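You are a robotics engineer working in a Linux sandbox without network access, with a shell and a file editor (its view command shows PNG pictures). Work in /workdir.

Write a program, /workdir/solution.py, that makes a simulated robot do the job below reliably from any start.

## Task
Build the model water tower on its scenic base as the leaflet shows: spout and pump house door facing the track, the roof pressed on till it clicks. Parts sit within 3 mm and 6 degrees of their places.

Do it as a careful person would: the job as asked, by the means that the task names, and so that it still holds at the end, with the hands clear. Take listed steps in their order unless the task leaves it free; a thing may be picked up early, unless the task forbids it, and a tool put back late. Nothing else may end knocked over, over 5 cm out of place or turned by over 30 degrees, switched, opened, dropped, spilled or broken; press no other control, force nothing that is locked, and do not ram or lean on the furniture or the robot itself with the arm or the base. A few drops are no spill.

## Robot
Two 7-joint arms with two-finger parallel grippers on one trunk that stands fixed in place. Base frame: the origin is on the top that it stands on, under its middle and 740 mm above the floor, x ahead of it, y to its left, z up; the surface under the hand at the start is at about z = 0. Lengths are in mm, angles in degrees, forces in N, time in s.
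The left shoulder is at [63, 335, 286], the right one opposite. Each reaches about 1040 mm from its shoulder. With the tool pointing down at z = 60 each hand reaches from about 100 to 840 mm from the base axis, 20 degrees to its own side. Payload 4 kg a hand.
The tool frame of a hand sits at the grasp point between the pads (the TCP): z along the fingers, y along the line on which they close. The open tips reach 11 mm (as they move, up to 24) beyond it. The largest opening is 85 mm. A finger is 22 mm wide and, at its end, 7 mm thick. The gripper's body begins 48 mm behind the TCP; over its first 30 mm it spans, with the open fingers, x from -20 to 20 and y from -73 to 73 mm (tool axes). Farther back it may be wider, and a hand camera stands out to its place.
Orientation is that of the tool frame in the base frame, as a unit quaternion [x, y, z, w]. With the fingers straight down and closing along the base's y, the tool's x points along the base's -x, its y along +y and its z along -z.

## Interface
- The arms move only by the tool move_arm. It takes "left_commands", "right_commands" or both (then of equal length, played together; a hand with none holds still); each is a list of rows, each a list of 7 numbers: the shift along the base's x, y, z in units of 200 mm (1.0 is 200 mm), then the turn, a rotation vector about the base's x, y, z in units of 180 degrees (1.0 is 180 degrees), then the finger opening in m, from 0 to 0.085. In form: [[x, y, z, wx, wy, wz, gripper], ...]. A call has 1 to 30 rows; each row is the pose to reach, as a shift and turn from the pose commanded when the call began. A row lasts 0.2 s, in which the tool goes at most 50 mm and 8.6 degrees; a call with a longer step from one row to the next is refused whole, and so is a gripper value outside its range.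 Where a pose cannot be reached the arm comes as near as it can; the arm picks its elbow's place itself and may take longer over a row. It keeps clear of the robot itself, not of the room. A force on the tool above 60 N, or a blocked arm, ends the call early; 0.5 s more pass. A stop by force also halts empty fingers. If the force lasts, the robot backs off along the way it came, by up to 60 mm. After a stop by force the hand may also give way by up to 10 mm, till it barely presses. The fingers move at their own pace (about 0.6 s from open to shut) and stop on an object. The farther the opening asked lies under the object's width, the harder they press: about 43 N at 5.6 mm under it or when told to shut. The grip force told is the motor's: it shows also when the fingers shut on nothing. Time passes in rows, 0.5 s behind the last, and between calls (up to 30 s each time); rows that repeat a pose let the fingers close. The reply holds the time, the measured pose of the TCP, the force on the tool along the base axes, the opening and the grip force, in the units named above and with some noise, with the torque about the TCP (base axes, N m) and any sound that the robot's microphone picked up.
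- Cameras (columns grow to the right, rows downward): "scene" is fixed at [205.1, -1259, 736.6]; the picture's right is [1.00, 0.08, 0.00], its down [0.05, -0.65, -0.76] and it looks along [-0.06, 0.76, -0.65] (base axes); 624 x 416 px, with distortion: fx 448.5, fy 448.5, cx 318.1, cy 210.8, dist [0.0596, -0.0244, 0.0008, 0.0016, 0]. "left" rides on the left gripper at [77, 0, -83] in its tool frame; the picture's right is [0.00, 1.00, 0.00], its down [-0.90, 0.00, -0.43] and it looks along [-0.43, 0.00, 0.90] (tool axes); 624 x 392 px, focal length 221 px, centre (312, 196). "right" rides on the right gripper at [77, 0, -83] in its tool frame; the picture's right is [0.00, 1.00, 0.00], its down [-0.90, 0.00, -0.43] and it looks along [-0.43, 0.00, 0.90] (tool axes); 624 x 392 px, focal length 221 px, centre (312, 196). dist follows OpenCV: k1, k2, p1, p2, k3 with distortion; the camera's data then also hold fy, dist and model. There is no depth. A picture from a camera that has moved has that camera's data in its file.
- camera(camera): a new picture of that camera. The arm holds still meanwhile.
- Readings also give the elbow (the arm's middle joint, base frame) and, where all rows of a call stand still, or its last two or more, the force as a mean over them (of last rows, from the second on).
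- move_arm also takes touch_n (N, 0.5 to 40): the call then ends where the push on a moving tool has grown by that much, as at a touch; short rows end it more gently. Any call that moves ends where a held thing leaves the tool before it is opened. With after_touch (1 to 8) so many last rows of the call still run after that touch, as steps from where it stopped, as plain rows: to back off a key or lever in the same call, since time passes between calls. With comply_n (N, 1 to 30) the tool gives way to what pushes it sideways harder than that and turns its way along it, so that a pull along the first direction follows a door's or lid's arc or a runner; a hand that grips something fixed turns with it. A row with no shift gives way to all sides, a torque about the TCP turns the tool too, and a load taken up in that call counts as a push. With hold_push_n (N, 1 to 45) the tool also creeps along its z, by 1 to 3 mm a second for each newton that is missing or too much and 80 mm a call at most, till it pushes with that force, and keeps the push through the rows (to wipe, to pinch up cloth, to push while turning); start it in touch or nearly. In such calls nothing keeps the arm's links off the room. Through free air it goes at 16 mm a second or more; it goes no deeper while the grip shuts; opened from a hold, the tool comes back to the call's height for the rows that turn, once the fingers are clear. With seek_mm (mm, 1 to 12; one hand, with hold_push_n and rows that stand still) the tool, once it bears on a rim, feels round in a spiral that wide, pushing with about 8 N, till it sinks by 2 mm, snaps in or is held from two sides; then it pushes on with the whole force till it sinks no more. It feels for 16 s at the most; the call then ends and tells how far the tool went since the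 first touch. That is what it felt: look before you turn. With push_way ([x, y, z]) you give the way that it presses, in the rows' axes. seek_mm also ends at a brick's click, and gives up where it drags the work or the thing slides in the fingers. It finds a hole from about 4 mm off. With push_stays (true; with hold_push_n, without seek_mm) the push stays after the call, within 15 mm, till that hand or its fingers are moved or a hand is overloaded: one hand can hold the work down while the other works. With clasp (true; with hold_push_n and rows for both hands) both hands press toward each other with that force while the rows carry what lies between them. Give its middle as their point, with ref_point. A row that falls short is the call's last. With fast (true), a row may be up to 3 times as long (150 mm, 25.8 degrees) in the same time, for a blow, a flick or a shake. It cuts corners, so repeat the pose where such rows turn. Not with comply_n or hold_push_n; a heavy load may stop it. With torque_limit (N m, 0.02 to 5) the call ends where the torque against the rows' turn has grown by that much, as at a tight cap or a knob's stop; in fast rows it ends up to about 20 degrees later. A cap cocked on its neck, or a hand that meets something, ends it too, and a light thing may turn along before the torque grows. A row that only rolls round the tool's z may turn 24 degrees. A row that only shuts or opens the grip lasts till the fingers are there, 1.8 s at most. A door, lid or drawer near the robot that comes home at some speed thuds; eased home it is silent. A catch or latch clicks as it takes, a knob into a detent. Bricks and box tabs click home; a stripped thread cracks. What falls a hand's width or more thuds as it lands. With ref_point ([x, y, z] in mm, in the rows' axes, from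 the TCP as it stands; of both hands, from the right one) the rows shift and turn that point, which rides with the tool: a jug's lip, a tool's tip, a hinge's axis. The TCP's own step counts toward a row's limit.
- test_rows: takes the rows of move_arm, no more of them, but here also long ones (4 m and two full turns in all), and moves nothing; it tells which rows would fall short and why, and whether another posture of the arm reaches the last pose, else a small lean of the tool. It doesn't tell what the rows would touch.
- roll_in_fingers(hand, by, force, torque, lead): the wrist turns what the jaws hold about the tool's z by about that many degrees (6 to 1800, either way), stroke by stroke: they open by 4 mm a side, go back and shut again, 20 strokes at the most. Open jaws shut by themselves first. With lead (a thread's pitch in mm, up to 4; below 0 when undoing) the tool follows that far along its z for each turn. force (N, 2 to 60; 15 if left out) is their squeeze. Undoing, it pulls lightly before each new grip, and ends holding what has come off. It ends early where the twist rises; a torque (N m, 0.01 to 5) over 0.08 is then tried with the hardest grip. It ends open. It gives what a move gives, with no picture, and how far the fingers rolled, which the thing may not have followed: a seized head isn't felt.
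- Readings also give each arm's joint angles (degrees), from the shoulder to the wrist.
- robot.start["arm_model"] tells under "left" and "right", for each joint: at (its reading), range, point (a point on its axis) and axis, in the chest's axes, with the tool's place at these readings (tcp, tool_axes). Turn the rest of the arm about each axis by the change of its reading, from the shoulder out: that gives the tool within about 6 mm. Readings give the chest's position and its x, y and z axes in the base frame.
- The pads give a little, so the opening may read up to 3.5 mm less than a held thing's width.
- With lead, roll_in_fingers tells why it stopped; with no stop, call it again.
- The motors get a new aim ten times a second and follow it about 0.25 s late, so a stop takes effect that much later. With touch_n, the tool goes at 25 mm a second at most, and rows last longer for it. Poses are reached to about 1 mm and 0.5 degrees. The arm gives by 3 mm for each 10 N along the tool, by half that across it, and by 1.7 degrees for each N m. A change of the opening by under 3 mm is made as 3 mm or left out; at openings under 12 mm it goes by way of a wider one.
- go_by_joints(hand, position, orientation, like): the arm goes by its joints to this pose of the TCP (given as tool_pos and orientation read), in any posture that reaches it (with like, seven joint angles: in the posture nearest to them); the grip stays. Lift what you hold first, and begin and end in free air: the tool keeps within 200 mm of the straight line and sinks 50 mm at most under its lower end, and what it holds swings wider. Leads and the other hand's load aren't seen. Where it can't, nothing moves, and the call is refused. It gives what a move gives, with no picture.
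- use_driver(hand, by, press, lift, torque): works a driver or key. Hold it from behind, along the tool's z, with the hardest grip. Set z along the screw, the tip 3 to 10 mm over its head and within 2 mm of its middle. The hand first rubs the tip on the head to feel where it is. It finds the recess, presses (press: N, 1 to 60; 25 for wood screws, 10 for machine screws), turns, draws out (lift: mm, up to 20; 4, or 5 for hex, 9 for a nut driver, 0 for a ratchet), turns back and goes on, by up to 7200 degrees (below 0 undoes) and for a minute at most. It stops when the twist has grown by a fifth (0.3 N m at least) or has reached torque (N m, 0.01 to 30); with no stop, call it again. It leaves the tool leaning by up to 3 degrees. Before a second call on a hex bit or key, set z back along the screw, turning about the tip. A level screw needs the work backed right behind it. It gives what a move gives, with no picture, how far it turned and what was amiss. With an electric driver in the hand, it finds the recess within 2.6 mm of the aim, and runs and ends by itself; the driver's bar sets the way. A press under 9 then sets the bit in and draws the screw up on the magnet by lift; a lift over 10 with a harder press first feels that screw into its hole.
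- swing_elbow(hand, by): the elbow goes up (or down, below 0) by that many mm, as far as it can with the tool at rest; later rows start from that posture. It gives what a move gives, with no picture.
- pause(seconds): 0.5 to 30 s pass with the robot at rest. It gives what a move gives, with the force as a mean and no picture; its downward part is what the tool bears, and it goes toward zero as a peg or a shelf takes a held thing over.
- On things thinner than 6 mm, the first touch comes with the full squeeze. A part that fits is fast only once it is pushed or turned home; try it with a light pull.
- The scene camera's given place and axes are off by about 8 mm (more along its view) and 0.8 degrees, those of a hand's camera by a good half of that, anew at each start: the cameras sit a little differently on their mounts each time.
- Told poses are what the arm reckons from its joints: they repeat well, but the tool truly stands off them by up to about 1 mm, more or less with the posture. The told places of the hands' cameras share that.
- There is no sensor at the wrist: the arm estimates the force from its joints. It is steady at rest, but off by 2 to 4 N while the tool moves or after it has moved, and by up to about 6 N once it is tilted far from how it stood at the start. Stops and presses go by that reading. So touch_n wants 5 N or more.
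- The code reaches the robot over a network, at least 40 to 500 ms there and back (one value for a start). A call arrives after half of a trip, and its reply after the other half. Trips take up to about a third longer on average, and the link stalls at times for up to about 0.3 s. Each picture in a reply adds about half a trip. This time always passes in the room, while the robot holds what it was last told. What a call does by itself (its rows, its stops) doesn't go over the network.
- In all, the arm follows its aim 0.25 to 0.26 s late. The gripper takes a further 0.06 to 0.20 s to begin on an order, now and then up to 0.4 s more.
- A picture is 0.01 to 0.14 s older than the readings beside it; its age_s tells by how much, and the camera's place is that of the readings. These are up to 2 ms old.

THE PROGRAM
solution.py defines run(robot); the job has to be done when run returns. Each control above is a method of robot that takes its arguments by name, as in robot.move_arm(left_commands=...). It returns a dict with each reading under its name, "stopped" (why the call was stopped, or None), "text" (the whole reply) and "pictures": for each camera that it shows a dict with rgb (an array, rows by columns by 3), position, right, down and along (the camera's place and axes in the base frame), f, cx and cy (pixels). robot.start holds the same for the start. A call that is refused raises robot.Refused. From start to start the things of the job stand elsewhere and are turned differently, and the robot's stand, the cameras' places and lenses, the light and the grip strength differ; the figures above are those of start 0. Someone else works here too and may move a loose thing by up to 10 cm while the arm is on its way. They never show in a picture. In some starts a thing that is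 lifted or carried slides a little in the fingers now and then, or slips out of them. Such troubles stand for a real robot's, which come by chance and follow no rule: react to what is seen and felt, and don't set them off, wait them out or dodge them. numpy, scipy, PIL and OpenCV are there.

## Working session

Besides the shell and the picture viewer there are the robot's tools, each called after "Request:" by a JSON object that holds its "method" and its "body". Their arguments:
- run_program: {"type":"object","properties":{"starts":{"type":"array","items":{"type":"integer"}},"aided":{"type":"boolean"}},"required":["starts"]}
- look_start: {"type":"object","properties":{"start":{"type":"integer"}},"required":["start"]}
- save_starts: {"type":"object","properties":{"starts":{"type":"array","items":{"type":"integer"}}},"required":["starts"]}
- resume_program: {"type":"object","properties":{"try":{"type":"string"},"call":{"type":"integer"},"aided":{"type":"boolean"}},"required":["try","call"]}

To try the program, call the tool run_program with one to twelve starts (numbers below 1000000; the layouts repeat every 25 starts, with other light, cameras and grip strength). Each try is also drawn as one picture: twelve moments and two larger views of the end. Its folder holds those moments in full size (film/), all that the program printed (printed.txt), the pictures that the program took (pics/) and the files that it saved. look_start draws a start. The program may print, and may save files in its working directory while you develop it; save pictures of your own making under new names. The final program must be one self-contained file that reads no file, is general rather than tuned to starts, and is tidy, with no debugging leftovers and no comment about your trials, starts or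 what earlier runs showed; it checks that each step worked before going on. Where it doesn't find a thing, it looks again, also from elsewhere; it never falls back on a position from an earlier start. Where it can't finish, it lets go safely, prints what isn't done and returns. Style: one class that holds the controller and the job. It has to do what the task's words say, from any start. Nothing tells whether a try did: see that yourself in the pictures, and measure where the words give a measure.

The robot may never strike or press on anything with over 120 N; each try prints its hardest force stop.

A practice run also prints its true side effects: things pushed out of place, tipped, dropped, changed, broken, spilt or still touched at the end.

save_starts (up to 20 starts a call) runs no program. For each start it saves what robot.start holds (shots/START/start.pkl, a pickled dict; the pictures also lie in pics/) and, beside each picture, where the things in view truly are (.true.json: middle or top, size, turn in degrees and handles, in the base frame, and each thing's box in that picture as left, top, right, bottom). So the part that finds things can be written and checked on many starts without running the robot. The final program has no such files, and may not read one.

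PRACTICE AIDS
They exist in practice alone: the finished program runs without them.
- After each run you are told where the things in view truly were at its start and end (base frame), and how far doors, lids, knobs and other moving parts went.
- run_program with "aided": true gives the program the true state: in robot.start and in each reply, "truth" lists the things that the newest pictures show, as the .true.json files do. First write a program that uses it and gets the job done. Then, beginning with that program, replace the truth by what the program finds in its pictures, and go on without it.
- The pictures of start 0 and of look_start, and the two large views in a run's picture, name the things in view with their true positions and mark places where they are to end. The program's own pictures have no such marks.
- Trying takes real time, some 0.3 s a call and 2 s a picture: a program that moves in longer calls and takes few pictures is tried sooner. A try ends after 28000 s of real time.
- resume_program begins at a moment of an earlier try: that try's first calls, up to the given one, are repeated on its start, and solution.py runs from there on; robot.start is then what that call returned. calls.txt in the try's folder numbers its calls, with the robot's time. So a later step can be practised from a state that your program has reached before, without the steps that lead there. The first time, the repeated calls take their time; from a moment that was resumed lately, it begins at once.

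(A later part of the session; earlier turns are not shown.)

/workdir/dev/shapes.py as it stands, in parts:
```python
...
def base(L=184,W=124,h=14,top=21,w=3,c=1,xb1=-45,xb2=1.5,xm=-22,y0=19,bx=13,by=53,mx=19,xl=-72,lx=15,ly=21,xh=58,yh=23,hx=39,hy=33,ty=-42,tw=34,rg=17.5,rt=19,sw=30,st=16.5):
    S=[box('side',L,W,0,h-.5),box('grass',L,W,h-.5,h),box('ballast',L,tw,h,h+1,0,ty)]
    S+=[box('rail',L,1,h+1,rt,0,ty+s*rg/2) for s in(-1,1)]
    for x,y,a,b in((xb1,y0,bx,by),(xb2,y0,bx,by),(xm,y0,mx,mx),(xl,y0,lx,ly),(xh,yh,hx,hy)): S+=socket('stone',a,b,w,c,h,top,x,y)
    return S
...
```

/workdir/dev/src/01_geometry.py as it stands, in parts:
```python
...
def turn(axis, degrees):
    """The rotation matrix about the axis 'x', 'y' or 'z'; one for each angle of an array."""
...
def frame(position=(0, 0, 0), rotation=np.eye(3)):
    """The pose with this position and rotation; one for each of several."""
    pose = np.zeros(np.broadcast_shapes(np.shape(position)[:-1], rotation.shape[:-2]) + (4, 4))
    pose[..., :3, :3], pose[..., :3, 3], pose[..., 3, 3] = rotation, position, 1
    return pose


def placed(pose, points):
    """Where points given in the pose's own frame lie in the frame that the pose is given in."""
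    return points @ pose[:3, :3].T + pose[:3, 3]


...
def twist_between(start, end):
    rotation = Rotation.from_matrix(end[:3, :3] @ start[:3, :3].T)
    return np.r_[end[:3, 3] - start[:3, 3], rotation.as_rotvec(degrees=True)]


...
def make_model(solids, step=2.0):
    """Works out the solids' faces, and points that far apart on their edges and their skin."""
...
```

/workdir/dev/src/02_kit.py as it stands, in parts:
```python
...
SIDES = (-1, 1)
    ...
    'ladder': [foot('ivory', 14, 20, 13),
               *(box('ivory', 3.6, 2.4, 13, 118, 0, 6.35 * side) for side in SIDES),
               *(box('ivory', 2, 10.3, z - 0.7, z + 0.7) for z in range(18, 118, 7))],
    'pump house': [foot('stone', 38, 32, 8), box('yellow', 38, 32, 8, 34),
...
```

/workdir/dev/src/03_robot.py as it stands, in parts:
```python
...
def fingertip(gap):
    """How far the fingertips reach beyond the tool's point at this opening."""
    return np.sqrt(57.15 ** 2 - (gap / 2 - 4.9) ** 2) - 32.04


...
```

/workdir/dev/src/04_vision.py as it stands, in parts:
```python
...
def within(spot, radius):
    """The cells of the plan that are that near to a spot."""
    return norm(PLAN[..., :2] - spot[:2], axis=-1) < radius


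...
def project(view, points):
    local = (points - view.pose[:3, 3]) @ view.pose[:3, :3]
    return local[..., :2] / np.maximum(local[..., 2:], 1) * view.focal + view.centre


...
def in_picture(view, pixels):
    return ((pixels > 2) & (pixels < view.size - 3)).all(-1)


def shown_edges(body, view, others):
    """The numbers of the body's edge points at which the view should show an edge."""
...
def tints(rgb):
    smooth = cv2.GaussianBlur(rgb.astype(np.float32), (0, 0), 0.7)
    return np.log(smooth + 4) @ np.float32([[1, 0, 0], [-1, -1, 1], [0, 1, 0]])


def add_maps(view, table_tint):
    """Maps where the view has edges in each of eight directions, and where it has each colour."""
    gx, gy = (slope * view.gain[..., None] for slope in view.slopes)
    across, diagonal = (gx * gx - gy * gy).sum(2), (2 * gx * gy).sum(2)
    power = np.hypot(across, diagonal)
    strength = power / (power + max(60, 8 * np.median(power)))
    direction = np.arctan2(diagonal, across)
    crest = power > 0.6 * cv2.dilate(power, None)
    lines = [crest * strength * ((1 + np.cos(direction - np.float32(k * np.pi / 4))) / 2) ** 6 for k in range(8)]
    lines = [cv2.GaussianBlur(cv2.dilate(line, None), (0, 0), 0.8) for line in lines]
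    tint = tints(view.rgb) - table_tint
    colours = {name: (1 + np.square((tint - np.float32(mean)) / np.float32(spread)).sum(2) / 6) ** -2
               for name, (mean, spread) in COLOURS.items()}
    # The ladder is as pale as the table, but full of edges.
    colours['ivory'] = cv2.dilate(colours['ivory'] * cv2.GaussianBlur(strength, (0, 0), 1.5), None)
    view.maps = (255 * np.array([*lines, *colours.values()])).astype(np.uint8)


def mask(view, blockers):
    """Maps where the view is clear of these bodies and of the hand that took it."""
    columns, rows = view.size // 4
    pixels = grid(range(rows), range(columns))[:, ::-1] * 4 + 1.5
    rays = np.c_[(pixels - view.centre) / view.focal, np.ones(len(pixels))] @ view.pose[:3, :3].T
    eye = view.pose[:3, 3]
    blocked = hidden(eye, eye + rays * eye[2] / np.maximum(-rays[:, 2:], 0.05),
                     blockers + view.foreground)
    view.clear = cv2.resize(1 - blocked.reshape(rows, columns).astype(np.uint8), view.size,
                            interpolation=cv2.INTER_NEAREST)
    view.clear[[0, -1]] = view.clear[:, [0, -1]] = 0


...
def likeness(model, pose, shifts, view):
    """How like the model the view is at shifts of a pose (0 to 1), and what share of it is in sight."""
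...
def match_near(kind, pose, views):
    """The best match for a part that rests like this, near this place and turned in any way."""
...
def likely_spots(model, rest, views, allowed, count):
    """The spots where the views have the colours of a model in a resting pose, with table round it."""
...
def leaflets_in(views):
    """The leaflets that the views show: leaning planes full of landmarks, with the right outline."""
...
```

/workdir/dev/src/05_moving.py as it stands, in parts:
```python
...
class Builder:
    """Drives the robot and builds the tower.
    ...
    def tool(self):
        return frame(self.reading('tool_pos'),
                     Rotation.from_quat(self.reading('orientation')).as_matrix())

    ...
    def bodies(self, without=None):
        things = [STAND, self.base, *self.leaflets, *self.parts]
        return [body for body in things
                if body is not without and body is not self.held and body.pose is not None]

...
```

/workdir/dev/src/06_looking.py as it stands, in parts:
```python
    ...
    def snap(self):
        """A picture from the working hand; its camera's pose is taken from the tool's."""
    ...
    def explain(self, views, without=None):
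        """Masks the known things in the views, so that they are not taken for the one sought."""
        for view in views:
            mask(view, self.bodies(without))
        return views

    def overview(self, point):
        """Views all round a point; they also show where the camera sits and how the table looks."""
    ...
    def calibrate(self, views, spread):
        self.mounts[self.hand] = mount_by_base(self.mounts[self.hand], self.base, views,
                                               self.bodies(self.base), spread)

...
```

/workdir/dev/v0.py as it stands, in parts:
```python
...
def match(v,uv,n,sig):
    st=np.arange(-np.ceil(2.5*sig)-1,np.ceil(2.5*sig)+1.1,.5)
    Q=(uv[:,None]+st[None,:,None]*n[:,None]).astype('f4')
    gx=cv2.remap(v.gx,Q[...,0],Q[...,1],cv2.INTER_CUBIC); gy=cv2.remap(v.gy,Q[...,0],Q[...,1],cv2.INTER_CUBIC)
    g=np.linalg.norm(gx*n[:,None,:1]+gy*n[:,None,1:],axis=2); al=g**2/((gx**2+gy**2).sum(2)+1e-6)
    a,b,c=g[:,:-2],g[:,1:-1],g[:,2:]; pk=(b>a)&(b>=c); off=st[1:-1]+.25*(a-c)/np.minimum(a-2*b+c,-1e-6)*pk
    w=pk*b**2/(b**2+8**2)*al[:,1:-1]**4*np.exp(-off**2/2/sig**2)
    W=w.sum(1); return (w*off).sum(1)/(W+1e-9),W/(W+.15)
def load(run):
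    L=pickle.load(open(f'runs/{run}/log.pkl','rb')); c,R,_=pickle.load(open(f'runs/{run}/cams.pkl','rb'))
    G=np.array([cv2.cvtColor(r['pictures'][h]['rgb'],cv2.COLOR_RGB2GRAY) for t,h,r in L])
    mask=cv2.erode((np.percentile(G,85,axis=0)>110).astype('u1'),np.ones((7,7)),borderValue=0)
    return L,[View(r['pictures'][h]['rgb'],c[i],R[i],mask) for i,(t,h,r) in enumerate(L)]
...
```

```bash
cd /workdir; cat > dev/lib.py <<'E'
import glob, pickle, time, sys
exec(''.join(open(f).read() for f in sorted(glob.glob('/workdir/dev/src/0*.py'))))
np.set_printoptions(precision=1,suppress=True,linewidth=170)
KIND={'scenic base':'base','timber bent':'bent','pipe housing':'pipe housing','tower ladder':'ladder','pump house':'pump house','tank platform':'platform','water tank':'tank','water spout':'spout','tank roof':'roof'}
def true_pose(t):
    k=KIND.get(t['name']); R=turn('z',t['yaw']); c=np.array([*t['centre'][:2],t['foot_top_z'][0]])
    if 'leaflet' in t['name']: return frame(c+R@[0,-96.5,0],R)
    return frame(c+R@[0,{'spout':7,'platform':11}.get(k,0),0],R)
class Run:
    """Logged run: view(i) puts the builder into the state of picture i and gives the view."""
    Refused=RuntimeError
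    def __init__(s,run):
        s.D=pickle.load(open(f'/workdir/runs/{run}/log.pkl','rb')); s.start=s.D['start']; s.L=s.D['log']; s.b=Builder(s)
        s.b.leaflets=[Record(model=LEAFLET,pose=p) for p in s.D['leaflets']]; s.b.bare=s.D['bare']
        s.mounts={e['cam']:e['mount'] for e in s.L}; s.tints={e['cam']:e['tint'] for e in s.L if e['tint'] is not None}
    def camera(s,camera): return {'pictures':{camera:s.pic}}
    def view(s,i,maps=True):
        e=s.L[i]; b=s.b; s.pic={**e['pic'],'rgb':cv2.imdecode(e['pic']['rgb'],1)}; b.hand=e['cam']; b.state.update(e['state']); b.mounts.update(s.mounts); b.table_tints=dict(s.tints) if maps else {}
        b.held=None; s.truth=e['state'].get('truth',[])
        for q,(k,p,seat) in zip([b.base,*b.parts],e['poses']): q.pose,q.seat=p,seat
        if e['held']:
            c=[q for q in b.parts if q.kind==e['held'][0] and q.seat is None]; j=max(k for k in range(i) if not s.L[k]['held']); at=np.array(s.L[j]['state'][b.hand+'_tool_pos'])
            b.held=min(c,key=lambda q:norm(q.pose[:3,3]-at)); b.held.in_hand=e['held'][1]
        return b.snap()
    def err(s,kind,pose):
        T=[t for t in s.truth if KIND.get(t['name'])==kind]
        if not T: return np.full(6,np.nan),0
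        t=min(T,key=lambda t:norm(true_pose(t)[:3,3]-pose[:3,3])); e=twist_between(true_pose(t),pose); per=360/SYMMETRY[kind]; e[5]=(e[5]+per/2)%per-per/2
        m=MODELS[kind]; c=placed(pose,m.middle); e[:2]=c[:2]-t['centre'][:2]; e[2]=c[2]-t['centre'][2]
        return e,t['tilt']
def sheet(ims,n=3,f='/workdir/tmp/a.png'):
    ims=list(ims)
    while len(ims)%n: ims.append(ims[0]*0)
    cv2.imwrite(f,np.vstack([np.hstack(ims[k:k+n]) for k in range(0,len(ims),n)]))
def zoom(rgb,uv,size=460,gamma=.7,pad=12,show=True):
    c=(uv.min(0)+uv.max(0))/2; sc=size/((uv.max(0)-uv.min(0)).max()+pad)
    A=np.array([[sc,0,size/2-c[0]*sc],[0,sc,size/2-c[1]*sc]])
    im=cv2.warpAffine(np.ascontiguousarray(rgb[:,:,::-1]),A,(size,size),flags=cv2.INTER_CUBIC); im=(255*(im/255.)**gamma).astype('u1')
    if show:
        for p in uv@A[:,:2].T+A[:,2]: cv2.circle(im,(int(p[0]*16),int(p[1]*16)),16,(255,0,255),-1,cv2.LINE_AA,4)
    return im
def overlay(v,kind,pose,others=(),fg=1,**k):
    b=Record(model=MODELS[kind],pose=pose); w=Record(**{**vars(v),'foreground':v.foreground[:fg]})
    return zoom(v.rgb,project(v,placed(pose,b.model.edges[shown_edges(b,w,list(others))])),**k)
E
grep -E " (refit|judge) ladder" runs/017_start7/log.txt | cut -c1-110
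export OMP_NUM_THREADS=1 OPENBLAS_NUM_THREADS=1; python3 - <<'E'
exec(open('dev/lib.py').read())
r=Run('017_start7'); ims=[]
for i in (90,91,93,105):
    v=r.view(i); b=r.b
    pose=v.tool@b.held.in_hand if b.held else [p for p in b.parts if p.kind=='ladder'][0].pose
    ims+= [overlay(v,'ladder',pose,size=380,gamma=1.3),overlay(v,'ladder',pose,size=380,gamma=1.3,show=False)]
sheet(ims[::2]+ims[1::2],4)
E
```

```text
90 p31 judge ladder [0.56, 0.56, 0.63] True [173.9 297.3 0.] 1.0 [-0.1 0.3 0. 0. 0. -1.4]
296 p88 refit ladder 0.66 [-0.2 0.6 0. -0. 0. -2.2]
298 p89 refit ladder 0.56 [0. 0.3 0. -0. 0. -1.]
300 p90 refit ladder 0.58 [-0.5 -2.1 0.1 -0. 0. -1.5]
371 p102 refit ladder 0.4 [-1.8 1.4 0. -0.1 0.2 -5.3]
373 p103 refit ladder 0.53 [-2.2 1.3 0. -0.1 0.1 -6.]
375 p104 refit ladder 0.54 [-2.6 1.5 0. -0.1 0.1 -3.1]
451 p116 refit ladder 0.49 [-0.5 0.9 0. -0.2 0.2 -0.9]
453 p117 refit ladder 0.54 [-0.4 0.6 -0. -0.2 0.2 -0.1]
455 p118 refit ladder 0.51 [-0. 0.4 -0. -0.2 0.2 0.8]
```

View /workdir/tmp/a.png

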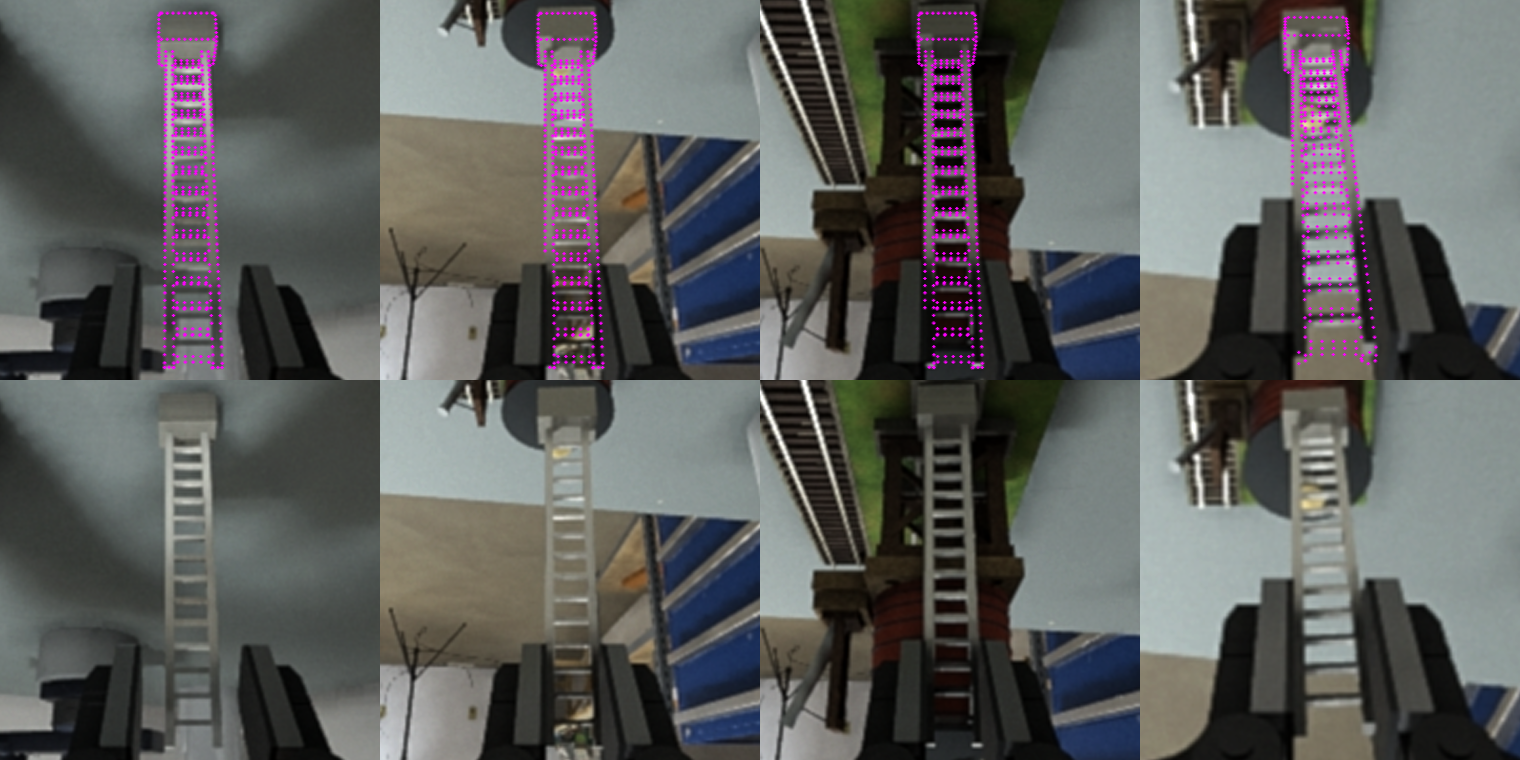

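```bash
cd /workdir; cat > tmp/b2.py <<'E'
exec(open('dev/lib.py').read())
import re,collections
RES=collections.defaultdict(list)
full=MODELS['ladder']; bare=make_model(SOLIDS['ladder'][:3]); 
for run in sys.argv[1:]:
    r=Run(run); b=r.b; lines=open(f'runs/{run}/log.txt').read().split('\n'); J=[]
    for n,l in enumerate(lines):
        m=re.match(r'\d+ p(\d+) judge (.*?) \[.*True \[(\S+) (\S+)',l)
        if m: J.append((int(m[1]),m[2],np.array([float(m[3]),float(m[4])])))
        m=re.match(r'\d+ p(\d+) PLAN (.*?) (left|right)',l)
        if not m: continue
        kind=m[2]; idx=[int(x.split()[1][1:]) for x in lines[n+1:n+6] if f'refit {kind}' in x][:3]
        if len(idx)<3: continue
        V=[r.view(i,False) for i in idx[::-1]][::-1]; tool=V[-1].tool[:3,3]
        part=min([p for p in b.parts if p.kind==kind and p.seat is None],key=lambda p:norm(p.pose[:2,3]-tool[:2])); start=part.pose
        j=[x for x in J if x[1]==kind and norm(x[2]-start[:2,3])<3]
        S=[r.view(i,False) for i in (j[-1][0]-1,j[-1][0])] if j else []; r.view(idx[-1],False); out=[]
        if not S: continue
        for name,seq,sp in (('last2',[V[:1],V[:2],V[1:]],ROUGHLY),('all3',[V[:1],V[:2],V],ROUGHLY),('+survey',[V[:1]+S,V[:2]+S,V+S],ROUGHLY),('far2',[V[:1]+S,V[:2]+S],ROUGHLY)):
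          for mn,model in [('',part.model)]+([('/norung',bare)] if kind=='ladder' else []):
            t=Record(model=model,pose=start)
            for vs in seq: fit(t,vs,b.bodies(part),sp)
            e,_=r.err(kind,t.pose); RES[kind,name+mn].append(e)
pickle.dump(dict(RES),open(f'tmp/res_{sys.argv[1]}.pkl','wb'))
E
export OMP_NUM_THREADS=1 OPENBLAS_NUM_THREADS=1; rm -f tmp/res_*; python3 tmp/b2.py 014_start1 017_start3 017_start0 017_start6 & python3 tmp/b2.py 017_start7 017_start18 017_start20; wait
cat > tmp/b2r.py <<'E'
import glob,pickle,numpy as np,collections
np.set_printoptions(precision=1,suppress=True,linewidth=170)
R=collections.defaultdict(list)
for f in glob.glob('tmp/res_*'):
    for k,v in pickle.load(open(f,'rb')).items(): R[k]+=v
for kind in sorted({k[0] for k in R}):
    print(kind,' | '.join(f"{k[1]} n{len(R[k])} xy {np.sqrt(np.nanmean(np.array(R[k])[:,:2]**2)):.2f}/{np.nanmax(np.abs(np.array(R[k])[:,:2])):.1f} yaw {np.nanmax(np.abs(np.array(R[k])[:,5])):.1f}" for k in R if k[0]==kind))
E
python3 tmp/b2r.py
```

```text
bent last2 n18 xy 0.45/1.2 yaw 0.9 | all3 n18 xy 0.44/1.2 yaw 0.9 | +survey n18 xy 0.44/1.1 yaw 0.9 | far2 n18 xy 0.45/1.1 yaw 0.9
ladder last2 n3 xy 0.93/2.1 yaw 1.5 | last2/norung n3 xy 0.21/0.4 yaw 0.5 | all3 n3 xy 0.43/0.8 yaw 0.7 | all3/norung n3 xy 0.19/0.3 yaw 0.5 | +survey n3 xy 0.23/0.4 yaw 1.1 | +survey/norung n3 xy 0.24/0.4 yaw 1.3 | far2 n3 xy 0.33/0.5 yaw 1.2 | far2/norung n3 xy 0.33/0.5 yaw 1.5
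pipe housing last2 n5 xy 0.36/0.6 yaw 0.6 | all3 n5 xy 0.38/0.6 yaw 0.7 | +survey n5 xy 0.36/0.6 yaw 0.8 | far2 n5 xy 0.40/0.7 yaw 1.0
platform last2 n4 xy 0.37/0.6 yaw 0.9 | all3 n4 xy 0.35/0.6 yaw 0.9 | +survey n4 xy 0.28/0.5 yaw 0.8 | far2 n4 xy 0.26/0.4 yaw 0.7
pump house last2 n11 xy 0.41/0.8 yaw 0.7 | all3 n11 xy 0.39/0.8 yaw 0.7 | +survey n11 xy 0.36/0.7 yaw 0.7 | far2 n11 xy 0.36/0.6 yaw 0.9
roof last2 n4 xy 0.73/1.4 yaw 7.3 | all3 n4 xy 0.62/1.2 yaw 7.3 | +survey n4 xy 0.60/1.1 yaw 7.0 | far2 n4 xy 0.62/1.0 yaw 6.3
spout last2 n4 xy 0.49/1.2 yaw 0.6 | all3 n4 xy 0.48/1.2 yaw 0.5 | +survey n4 xy 0.41/0.9 yaw 0.7 | far2 n4 xy 0.38/0.8 yaw 0.7
tank last2 n4 xy 0.55/1.1 yaw 7.1 | all3 n4 xy 0.53/1.1 yaw 7.0 | +survey n4 xy 0.52/1.3 yaw 6.3 | far2 n4 xy 0.53/1.3 yaw 6.2
```

```bash
cd /workdir; python3 - <<'E'
s=open('dev/src/02_kit.py').read()
a="""               *(box('ivory', 3.6, 2.4, 13, 118, 0, 6.35 * side) for side in SIDES),
               *(box('ivory', 2, 10.3, z - 0.7, z + 0.7) for z in range(18, 118, 7))],"""
b="""               *(box('ivory', 3.6, 2.4, 13, 118, 0, 6.35 * side) for side in SIDES)],"""
assert a in s; open('dev/src/02_kit.py','w').write(s.replace(a,b))
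E
cat > tmp/b3.py <<'E'
exec(open('dev/lib.py').read())
def trials(b,v,starts,spread):
    fingers,load=v.foreground; riding=Record(**{**vars(v),'pose':b.mounts[b.hand],'foreground':[]})
    others=[Record(model=q.model,pose=inv(v.tool)@q.pose) for q in [fingers,*b.bodies()]]; out=[]
    for s in starts:
        t=Record(model=load.model,pose=frame(-s*v.tool[2,:3])@b.held.in_hand)
        sh=fit(t,[riding],others,spread,(fingertip(v.gap)-8)*UP); out.append((sh,t.pose))
    return out
if __name__=='__main__':
  for run in sys.argv[1:]:
    r=Run(run); b=r.b
    for i,e in enumerate(r.L):
        if not e['held'] or r.L[i-1]['held']: continue
        v=r.view(i,False); kind=b.held.kind; e0,tilt=r.err(kind,v.tool@b.held.in_hand)
        T=trials(b,v,np.arange(0,8),[.3,.2,.3,.3,.7,.4])
        k=int(np.argmax([t[0] for t in T])); e1,_=r.err(kind,v.tool@T[k][1])
        print(run[-2:],i,kind[-5:],'sl',round(np.degrees(np.arccos(-v.tool[2,2]))),e0[:3],tilt,' '.join(f'{100*t[0]:.0f}' for t in T),e1[:3])
E
export OMP_NUM_THREADS=1 OPENBLAS_NUM_THREADS=1; python3 tmp/b3.py 014_start1 017_start0 017_start6 017_start20 > tmp/o0 & python3 tmp/b3.py 017_start7 017_start18 > tmp/o1; wait; cat tmp/o0 tmp/o1 | sed -E 's/ +/ /g'
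```

```text
t1 28 bent sl 0 [ 0.4 -0.4 0. ] 0 57 56 52 45 37 43 42 40 [ 0.3 -0.4 0.1]
t1 36 bent sl 0 [ 0.3 -0.4 -0.4] 0 55 55 50 43 39 39 39 39 [ 0.3 -0.5 -0.3]
t1 44 using sl 0 [0.1 0. 0.3] 0 69 69 62 61 52 55 53 53 [-0. 0.2 -0.5]
t1 53 tform sl 0 [ 0.6 0.4 -0. ] 0 68 68 65 47 33 35 36 36 [ 0.7 0.4 -0. ]
t1 61 tank sl 20 [-0.3 -0.5 0. ] 0 60 49 42 32 30 28 26 22 [-0.4 -0.6 0.2]
t1 69 roof sl 10 [0.6 0.1 0.3] 0 66 61 53 41 30 23 22 22 [ 0.6 -0. 0.4]
t1 77 spout sl 19 [-0.2 0.2 0.2] 0 71 66 57 55 50 43 46 45 [-0.3 0.2 0.3]
t1 85 adder sl 10 [ 0.6 -0.4 -0.2] 0 67 66 66 64 64 62 60 59 [ 0.6 -0.5 -0.2]
t0 28 bent sl 10 [0.6 0.2 3.8] 1 45 49 54 63 64 64 62 38 [ 0. 0.1 -0.2]
t6 51 bent sl 0 [ 0.4 -0.3 0.2] 0 54 54 51 42 35 34 34 32 [ 0.3 -0.4 0.2]
t6 75 bent sl 0 [-0.1 0. 0.3] 0 55 55 54 43 39 35 37 35 [-0.3 -0. 0.3]
20 28 bent sl 10 [0.2 0.4 0.3] 0 61 60 59 48 40 38 39 40 [0.1 0.5 0.2]
t7 35 bent sl 0 [-0.1 0.5 -0.1] 1 58 58 56 43 33 38 39 37 [-0.1 0.5 -0.1]
t7 43 bent sl 0 [ 0.1 0.3 -0.5] 0 59 59 57 44 38 34 36 35 [ 0.2 0.3 -0.5]
t7 51 using sl 0 [-0.3 -0.4 0.2] 1 64 64 55 49 49 50 48 47 [-0.4 -0.4 0.2]
t7 59 tform sl 0 [ 0.1 0.4 -0.4] 0 60 59 55 32 24 24 26 27 [ 0.1 0.6 -0.3]
t7 67 tank sl 10 [-0. -0.5 -0.4] 1 73 71 61 43 41 31 28 26 [ 0.1 -0.5 -0.4]
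t7 75 roof sl 30 [-1.9 0.3 0.3] 0 63 56 40 34 25 19 15 10 [-1.9 0.3 0.4]
t7 83 spout sl 10 [ 0.2 -0.2 0.1] 0 63 61 51 48 46 42 43 43 [ 0.2 -0.2 0.1]
t7 91 adder sl 40 [-2.1 1.7 0.1] 0 61 61 60 60 59 57 53 54 [-1.7 1.4 -0.9]
t7 105 adder sl 9 [-2.8 1.7 -0.1] 0 58 59 61 59 60 60 59 58 [-2.3 1.5 -2.1]
t7 119 adder sl 10 [-0.6 -0.1 -0.6] 0 60 58 58 58 57 56 54 51 [-0.5 -0. -0.6]
t7 128 house sl 10 [-0.1 -0.8 -0.2] 0 60 58 48 26 23 23 26 26 [-0.1 -0.8 -0.1]
t7 132 house sl 40 [-0.1 0.4 0.5] 1 65 59 34 32 31 28 30 33 [-0.2 0.5 0.7]
18 28 bent sl 0 [-1.3 -0.5 0.1] 0 58 58 54 48 42 38 39 38 [-1.5 -0.5 0.1]
18 36 bent sl 1 [-0.6 -0.5 3.6] 1 51 52 59 60 59 51 51 51 [-0.7 -0.5 0.7]
18 50 bent sl 0 [-0.7 -0.3 2.6] 0 47 53 56 56 56 52 50 44 [-0.8 -0.2 -0.3]
18 59 using sl 0 [-0.9 -0.8 1.7] 0 62 72 74 72 68 67 65 58 [-0.9 -0.6 -0.3]
18 73 using sl 0 [-0.5 -0.9 0. ] 0 71 70 64 64 60 60 60 59 [-0.6 -1. 0. ]
18 87 tform sl 0 [ 0.2 -0.5 1.3] 3 54 58 56 50 45 40 36 32 [-0. -0.5 -0.1]
18 91 tform sl 10 [-0.3 -0.7 0.4] 0 69 69 57 37 29 30 31 30 [-0.5 -0.6 0.5]
18 99 tank sl 0 [-1. 0. 0.1] 0 72 71 44 44 41 36 33 28 [-1.1 0.1 0.2]
18 107 roof sl 19 [-0.8 0.9 -0.9] 1 63 61 55 48 39 26 22 20 [-0.8 0.7 -0.9]
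18 115 spout sl 0 [-0.8 0.1 3.7] 1 45 54 64 67 66 57 56 57 [-0.6 0.1 0.6]
```

```bash
cd /workdir; export OMP_NUM_THREADS=1 OPENBLAS_NUM_THREADS=1; cat > tmp/b4.py <<'E'
exec(open('dev/lib.py').read())
ims=[]
for run in ('017_start3','014_start1','017_start7'):
    r=Run(run); b=r.b
    i=[k for k,e in enumerate(r.L) if e['held'] and e['held'][0]=='ladder'][0]
    V=[r.view(k,False) for k in (i-3,i-2,i-1)]; p=[p for p in b.parts if p.kind=='ladder'][0]
    fit(p,V,b.bodies(p),ROUGHLY); v=V[-1]
    # rectify on the plane x=0 of the ladder
    ys,zs=np.arange(-12,12,.125),np.arange(122,-2,-.125)
    P=np.stack([0*zs[:,None]+0*ys,0*zs[:,None]+ys,zs[:,None]+0*ys],-1)
    for v in V[1:]:
        uv=project(v,placed(p.pose,P)).astype('f4'); im=cv2.remap(v.rgb[:,:,::-1].copy(),uv,None,cv2.INTER_CUBIC)
        im=np.clip((im-np.percentile(im,1))/(np.percentile(im,99.5)-np.percentile(im,1))*255,0,255).astype('u1')
        for z in list(range(18,118,7))+[118]: cv2.line(im,(0,int((122-z)*8)),(25,int((122-z)*8)),(255,0,255),1)
        ims.append(im); print(placed(inv(p.pose),v.pose[:3,3]))
sheet(ims,6)
E
python3 tmp/b4.py
```

```text
[-91.6   1.9 225. ]
[-92.    3.1 190.4]
[-91.5  -3.8 217.8]
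[-93.    0.5 183. ]
[-132.1   -3.4  160.2]
[-132.3   -5.3  124.6]
```

View /workdir/tmp/a.png

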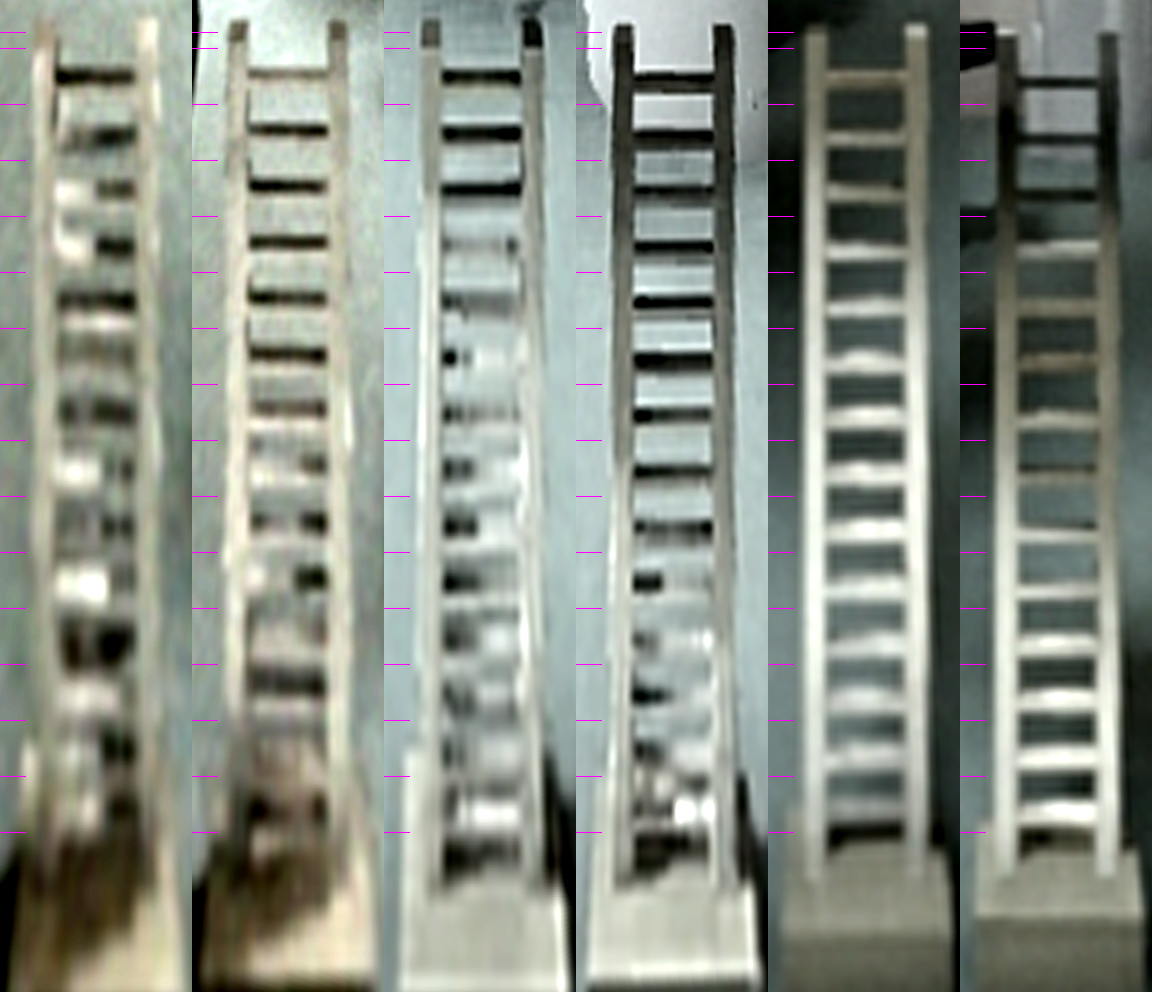

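```bash
cd /workdir; python3 - <<'E'
s=open('dev/src/02_kit.py').read()
a="""               *(box('ivory', 3.6, 2.4, 13, 118, 0, 6.35 * side) for side in SIDES)],"""
b="""               *(box('ivory', 3.6, 2.4, 13, 118, 0, 6.35 * side) for side in SIDES),
               *(box('ivory', 0.8, 10.3, z, z + 0.8) for z in np.arange(112.1, 55, -7.04))],"""
assert a in s; open('dev/src/02_kit.py','w').write(s.replace(a,b))
E
export OMP_NUM_THREADS=1 OPENBLAS_NUM_THREADS=1; rm tmp/res_*; sed -i 's/        if len(idx)<3: continue/        if len(idx)<3 or kind!="ladder": continue/' tmp/b2.py; python3 tmp/b2.py 014_start1 017_start3 017_start7; python3 tmp/b2r.py; sed -i 's/^        v=r.view(i,False); kind/        if e["held"][0]!="ladder": continue\n&/' tmp/b3.py;  python3 tmp/b3.py 014_start1 017_start3 017_start7
```

```text
ladder last2 n3 xy 0.25/0.4 yaw 0.4 | last2/norung n3 xy 0.21/0.4 yaw 0.5 | all3 n3 xy 0.27/0.5 yaw 0.7 | all3/norung n3 xy 0.19/0.3 yaw 0.5 | +survey n3 xy 0.23/0.4 yaw 1.2 | +survey/norung n3 xy 0.24/0.4 yaw 1.3 | far2 n3 xy 0.31/0.5 yaw 1.4 | far2/norung n3 xy 0.33/0.5 yaw 1.5
t1 85 adder sl 10 [ 0.6 -0.4 -0.2] 0 67 66 68 66 58 61 62 62 [ 0.8 -0.7 -2.2]
t3 92 adder sl 10 [-0.7  0.4 -0.1] 0 62 62 61 57 54 54 55 56 [-0.6  0.6 -0.1]
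t7 91 adder sl 40 [-2.1  1.7  0.1] 0 66 65 64 60 51 50 60 62 [-1.5  1.2 -0.1]
t7 105 adder sl 9 [-2.8  1.7 -0.1] 0 56 62 62 63 64 62 59 52 [-2.5  1.6 -4.1]
t7 119 adder sl 10 [-0.6 -0.1 -0.6] 0 63 63 63 62 58 48 55 56 [-0.8  0.2 -2.5]
```

```bash
cd /workdir; export OMP_NUM_THREADS=1 OPENBLAS_NUM_THREADS=1; cat > tmp/b5.py <<'E'
exec(open('dev/lib.py').read())
ims=[]
r=Run('017_start2')
for i in (44,45):
    v=r.view(i); t=[t for t in r.truth if t['name']=='timber bent' and t['centre'][0]==196][0]; ims.append(overlay(v,'bent',true_pose(t),size=300,pad=40,show=i==45))
for i in (11,12):
    v=r.view(i); t=[t for t in r.truth if t['name']=='pump house'][0]; ims.append(overlay(v,'pump house',true_pose(t),size=300,pad=40,show=i==12))
r=Run('017_start4'); r.view(11); poses=[(q,q.pose) for q in [r.b.base,*r.b.parts]]
V=[r.view(i) for i in range(1,7)]; r.view(11); r.b.explain(V)
T=[t for e in r.L for t in e['state']['truth'] if t['name']=='pump house'][0]; P=true_pose(T); m=MODELS['pump house']
for v in V:
    print(np.round(likeness(m,P,np.zeros((1,3)),v),2).ravel().tolist(),end=' ')
    uv=project(v,placed(P,m.corners))
    if in_picture(v,uv).any():
        ims.append(zoom(v.rgb*np.maximum(v.clear[...,None],.6),uv,300,1,60,False)) if 0 else ims.append(zoom((v.rgb*np.maximum(v.clear[...,None],.7)).astype('u1'),uv,300,1,60,False))
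        for name,pt in (('slate',(0,5,43)),('yellow',(0,0,20))):
            u=project(v,placed(P,np.array(pt,float))).round().astype(int); print(name,np.round((tints(v.rgb)-r.tints['left'])[u[1],u[0]],2).tolist(),end=' ')
    print()
print(match_near('pump house',P,V)[0],[s[:2] for s in likely_spots(m,np.eye(4),V,within(r.b.base.pose[:3,3],600),8)])
sheet(ims,5)
E
python3 tmp/b5.py; cat runs/01[47]_start*/log.txt | grep judge | python3 -c "
import sys,re,numpy as np,collections
T=collections.defaultdict(list);F=collections.defaultdict(list)
for l in sys.stdin:
    m=re.search(r'judge (.*?) \[(.*?)\] \w+ \[.*?\] (\S+) \[(.*?)\]',l)
    if not m: continue
    x=np.array(eval(m[2])); e=np.array(m[4].split(),float)
    (T if np.abs(e[:3]).max()<4 else F)[m[1]].append(x)
for k in T: print(k,len(T[k]),'true min',np.min(T[k],0),'mean',np.mean(T[k],0).round(2),'false max',np.max(F[k],0) if F[k] else '')
"
```

```text
[0.38, 0.71] slate [0.009999999776482582, 0.0, -1.5099999904632568] yellow [0.03999999910593033, -0.019999999552965164, -1.5499999523162842] 
[0.44, 1.0] slate [-0.009999999776482582, -0.0, -1.5800000429153442] yellow [0.10000000149011612, -0.25, -1.399999976158142] 
[0.42, 1.0] slate [0.009999999776482582, 0.009999999776482582, -1.559999942779541] yellow [0.029999999329447746, -0.009999999776482582, -1.5499999523162842] 
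[0.0, 0.0] 
[0.0, 0.0] slate [0.029999999329447746, -0.0, -0.23999999463558197] yellow [0.029999999329447746, 0.009999999776482582, 0.17000000178813934] 
[0.43, 1.0] slate [0.03999999910593033, -0.009999999776482582, -1.5700000524520874] yellow [0.07999999821186066, -0.1599999964237213, -1.6200000047683716] 
0.39674014282658615 [array([88., 52.], dtype=float32), array([92., -8.], dtype=float32), array([112., 172.], dtype=float32), array([92., 84.], dtype=float32), array([188., 428.], dtype=float32), array([-240.,  168.], dtype=float32), array([116., 112.], dtype=float32), array([100., 140.], dtype=float32)]
tank 9 true min [0.61 0.61 0.69] mean [0.66 0.65 0.78] false max 
pipe housing 9 true min [0.46 0.57 0.62] mean [0.57 0.6  0.68] false max [0.38 0.38 0.56]
pump house 18 true min [0.45 0.44 0.55] mean [0.51 0.51 0.64] false max [0.37 0.42 0.43]
platform 8 true min [0.51 0.51 0.61] mean [0.58 0.59 0.67] false max 
roof 8 true min [0.54 0.52 0.6 ] mean [0.57 0.56 0.68] false max 
bent 25 true min [0.41 0.39 0.42] mean [0.5  0.49 0.54] false max [0.49 0.45 0.46]
spout 10 true min [0.35 0.41 0.51] mean [0.42 0.48 0.59] false max [0.46 0.46 0.67]
ladder 8 true min [0.42 0.42 0.52] mean [0.52 0.54 0.6 ] false max [0.3  0.18 0.15]
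```

View /workdir/tmp/a.png

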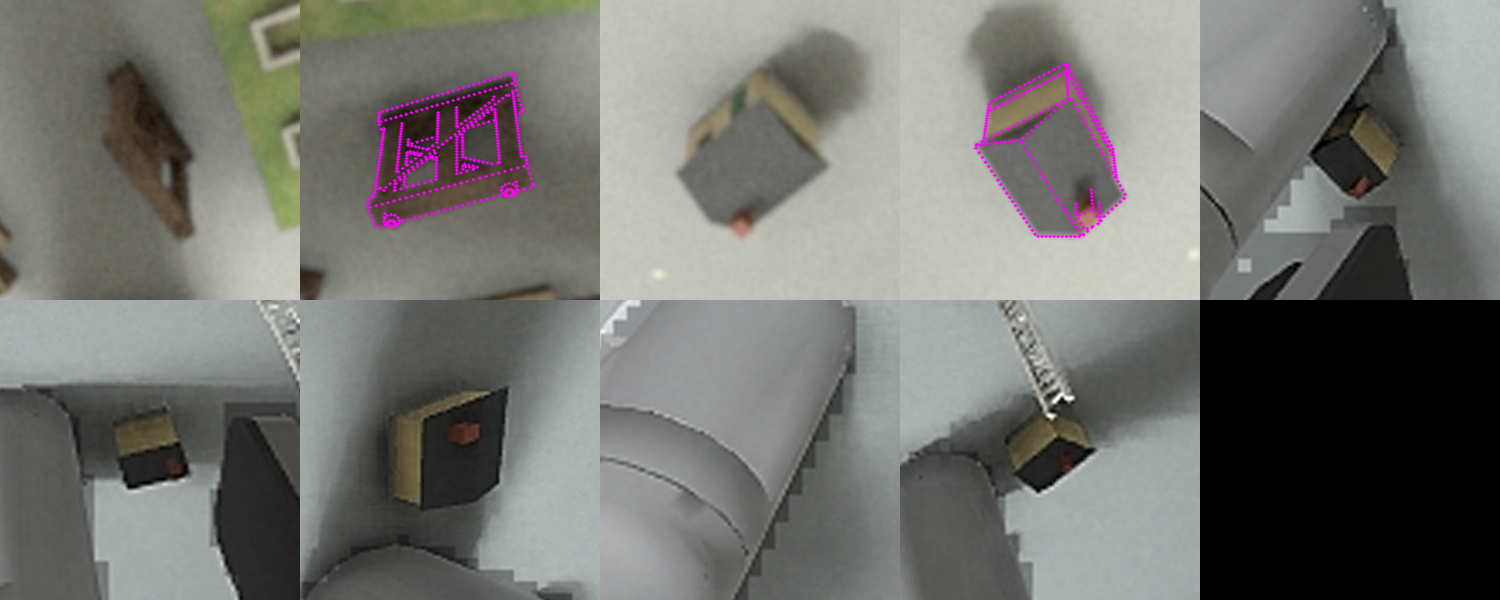

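```bash
cd /workdir; export OMP_NUM_THREADS=1 OPENBLAS_NUM_THREADS=1; cat > tmp/conv.py <<'E'
# gathers overview sets into tmp/ov/NAME.pkl: calibrated views' raw data + truth
exec(open('dev/lib.py').read())
import os; os.makedirs('tmp/ov',exist_ok=True)
ALL=pickle.load(open('tmp/all.pkl','rb'))
for run in sys.argv[1:]:
    name=os.path.basename(run); D=pickle.load(open(run+'/log.pkl','rb')); n=int(name.split('start')[1])%25; T=ALL[n if n!=5 else 30]
    if isinstance(D['log'][0],dict): E=[(e['cam'],{**e['pic'],'rgb':cv2.imdecode(e['pic']['rgb'],1)},e['state']) for e in D['log'][1:7]]
    else: E=[e[1:] for e in D['log'] if e[1]!='scene'][:6]
    R=Record(start=D['start'],Refused=RuntimeError); b=Builder(R); V=[]
    for h,p,st in E:
        R.camera=lambda camera:{'pictures':{camera:p}}; b.hand=h; b.state.update(st); V.append(b.snap())
    b.set_opening=lambda g:0; b.look_round=lambda *a:V
    b.overview(None); b.base.pose=true_pose([t for t in T if t['name']=='scenic base'][0]); b.calibrate(V,[5,5,1,.01,.01,2])
    lf=leaflets_in(b.explain(V))
    pickle.dump(dict(E=E,mount=b.mounts[b.hand],tint=b.table_tints[b.hand],base=b.base.pose,leaflets=[l.pose for l in lf],truth=T),open(f'tmp/ov/{name}.pkl','wb'))
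    print(name,len(lf),round(V[0].pose[2,3]),end='; ',flush=True)
E
python3 tmp/conv.py runs/010_start{1,9} runs/011_start{0,2,3,4,6,7,8} runs/013_start{1,3,18} > tmp/o0 2>&1 & python3 tmp/conv.py runs/011_start1{0,1,2,3,4} runs/017_start{0,2,3,4,6,7,18,20} > tmp/o1 2>&1; wait; cat tmp/o0 tmp/o1
```

```text
010_start1 1 389; 010_start9 1 386; 011_start0 1 382; 011_start2 1 395; 011_start3 1 386; 011_start4 1 383; 011_start6 1 385; 011_start7 1 387; 011_start8 1 387; 013_start1 1 389; 013_start3 1 387; 013_start18 1 389; 011_start10 1 394; 011_start11 1 392; 011_start12 1 392; 011_start13 1 400; 011_start14 1 387; 017_start0 1 381; 017_start2 1 395; 017_start3 1 387; 017_start4 1 383; 017_start6 1 385; 017_start7 1 387; 017_start18 1 390; 017_start20 1 392; 
```

```bash
cd /workdir; export OMP_NUM_THREADS=1 OPENBLAS_NUM_THREADS=1; cat > tmp/ov.py <<'E'
exec(open('dev/lib.py').read())
import os
def load(f):
    D=pickle.load(open(f,'rb')); R=Record(start={},Refused=RuntimeError); b=Builder(R); V=[]
    for h,p,st in D['E']:
        R.camera=lambda camera:{'pictures':{camera:p}}; b.hand=h; b.mounts[h]=D['mount']; b.table_tints[h]=D['tint']; b.state.update(st); V.append(b.snap())
    b.base.pose=D['base']; b.leaflets=[Record(model=LEAFLET,pose=p) for p in D['leaflets']]
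    return b,V,D['truth']
def ranks(f,count=16):
    b,V,T=load(f); out=[]
    for part in sorted(b.parts,key=lambda p:SEARCH_ORDER.index(p.kind)):
        tp=[true_pose(t) for t in T if KIND.get(t['name'])==part.kind and not any(q.pose is not None and norm(q.pose[:3,3]-true_pose(t)[:3,3])<1 for q in b.parts)]
        if not tp: continue
        S=likely_spots(part.model,np.eye(4),b.explain(V),within(b.base.pose[:3,3],600),count)
        d=np.array([[norm((placed(p,part.model.middle)-s)[:2]) for p in tp] for s in S]); k=np.flatnonzero(d.min(1)<21)
        part.pose=tp[d[k[0]].argmin()] if len(k) else tp[0]
        if not len(k) or k[0]>0: out.append(f"{part.kind.split()[-1]}:{k[0] if len(k) else 'X'}")
    return out
if __name__=='__main__':
    if len(sys.argv)>2: exec(open(sys.argv[2]).read())
    for f in sorted(glob.glob('tmp/ov/*'))[int(sys.argv[1])::2]:
        o=ranks(f)
        if o: print(os.path.basename(f)[:-4].replace('_start','/'),*o,end='; ',flush=True)
E
cat > tmp/ov.sh <<'E'
export OMP_NUM_THREADS=1 OPENBLAS_NUM_THREADS=1
python3 tmp/ov.py 0 $1 > tmp/o0 2>&1 & python3 tmp/ov.py 1 $1 > tmp/o1 2>&1; wait; cat tmp/o0 tmp/o1; echo
E
time sh tmp/ov.sh
```

```text
011/4 house:X; 017/4 house:X; 011/10 roof:X; 
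real	0m43.813s
user	1m24.193s
sys	0m0.836s
```

```bash
cd /workdir; cat > tmp/x.py <<'E'
src=open('dev/src/04_vision.py').read()
a=src[src.index('def add_maps'):src.index('def mask')]
a=a.replace("""    colours = {name: (1 + np.square((tint - np.float32(mean)) / np.float32(spread)).sum(2) / 6) ** -2
               for name, (mean, spread) in COLOURS.items()}""","""    colours = {}
    for name, (mean, spread) in COLOURS.items():
        off = tint - np.float32(mean)
        off[..., 2] -= np.clip(off[..., 2], -0.6, 0)
        colours[name] = (1 + np.square(off / np.float32(spread)).sum(2) / 6) ** -2""")
exec(a)
E
sh tmp/ov.sh tmp/x.py; python3 - <<'E'
exec(open('tmp/ov.py').read().split("if __name__")[0])
b,V,T=load('tmp/ov/011_start10.pkl'); P=true_pose([t for t in T if t['name']=='tank roof'][0]); print(P[:3,3]); b.explain(V)
sheet([zoom((v.rgb*np.maximum(v.clear[...,None],.7)).astype('u1'),project(v,placed(P,MODELS['roof'].corners)),200,1,60,False) for v in V],6)
E
```

```text
011/4 house:2; 017/4 house:1; 
[ 57. 160.   0.]
```

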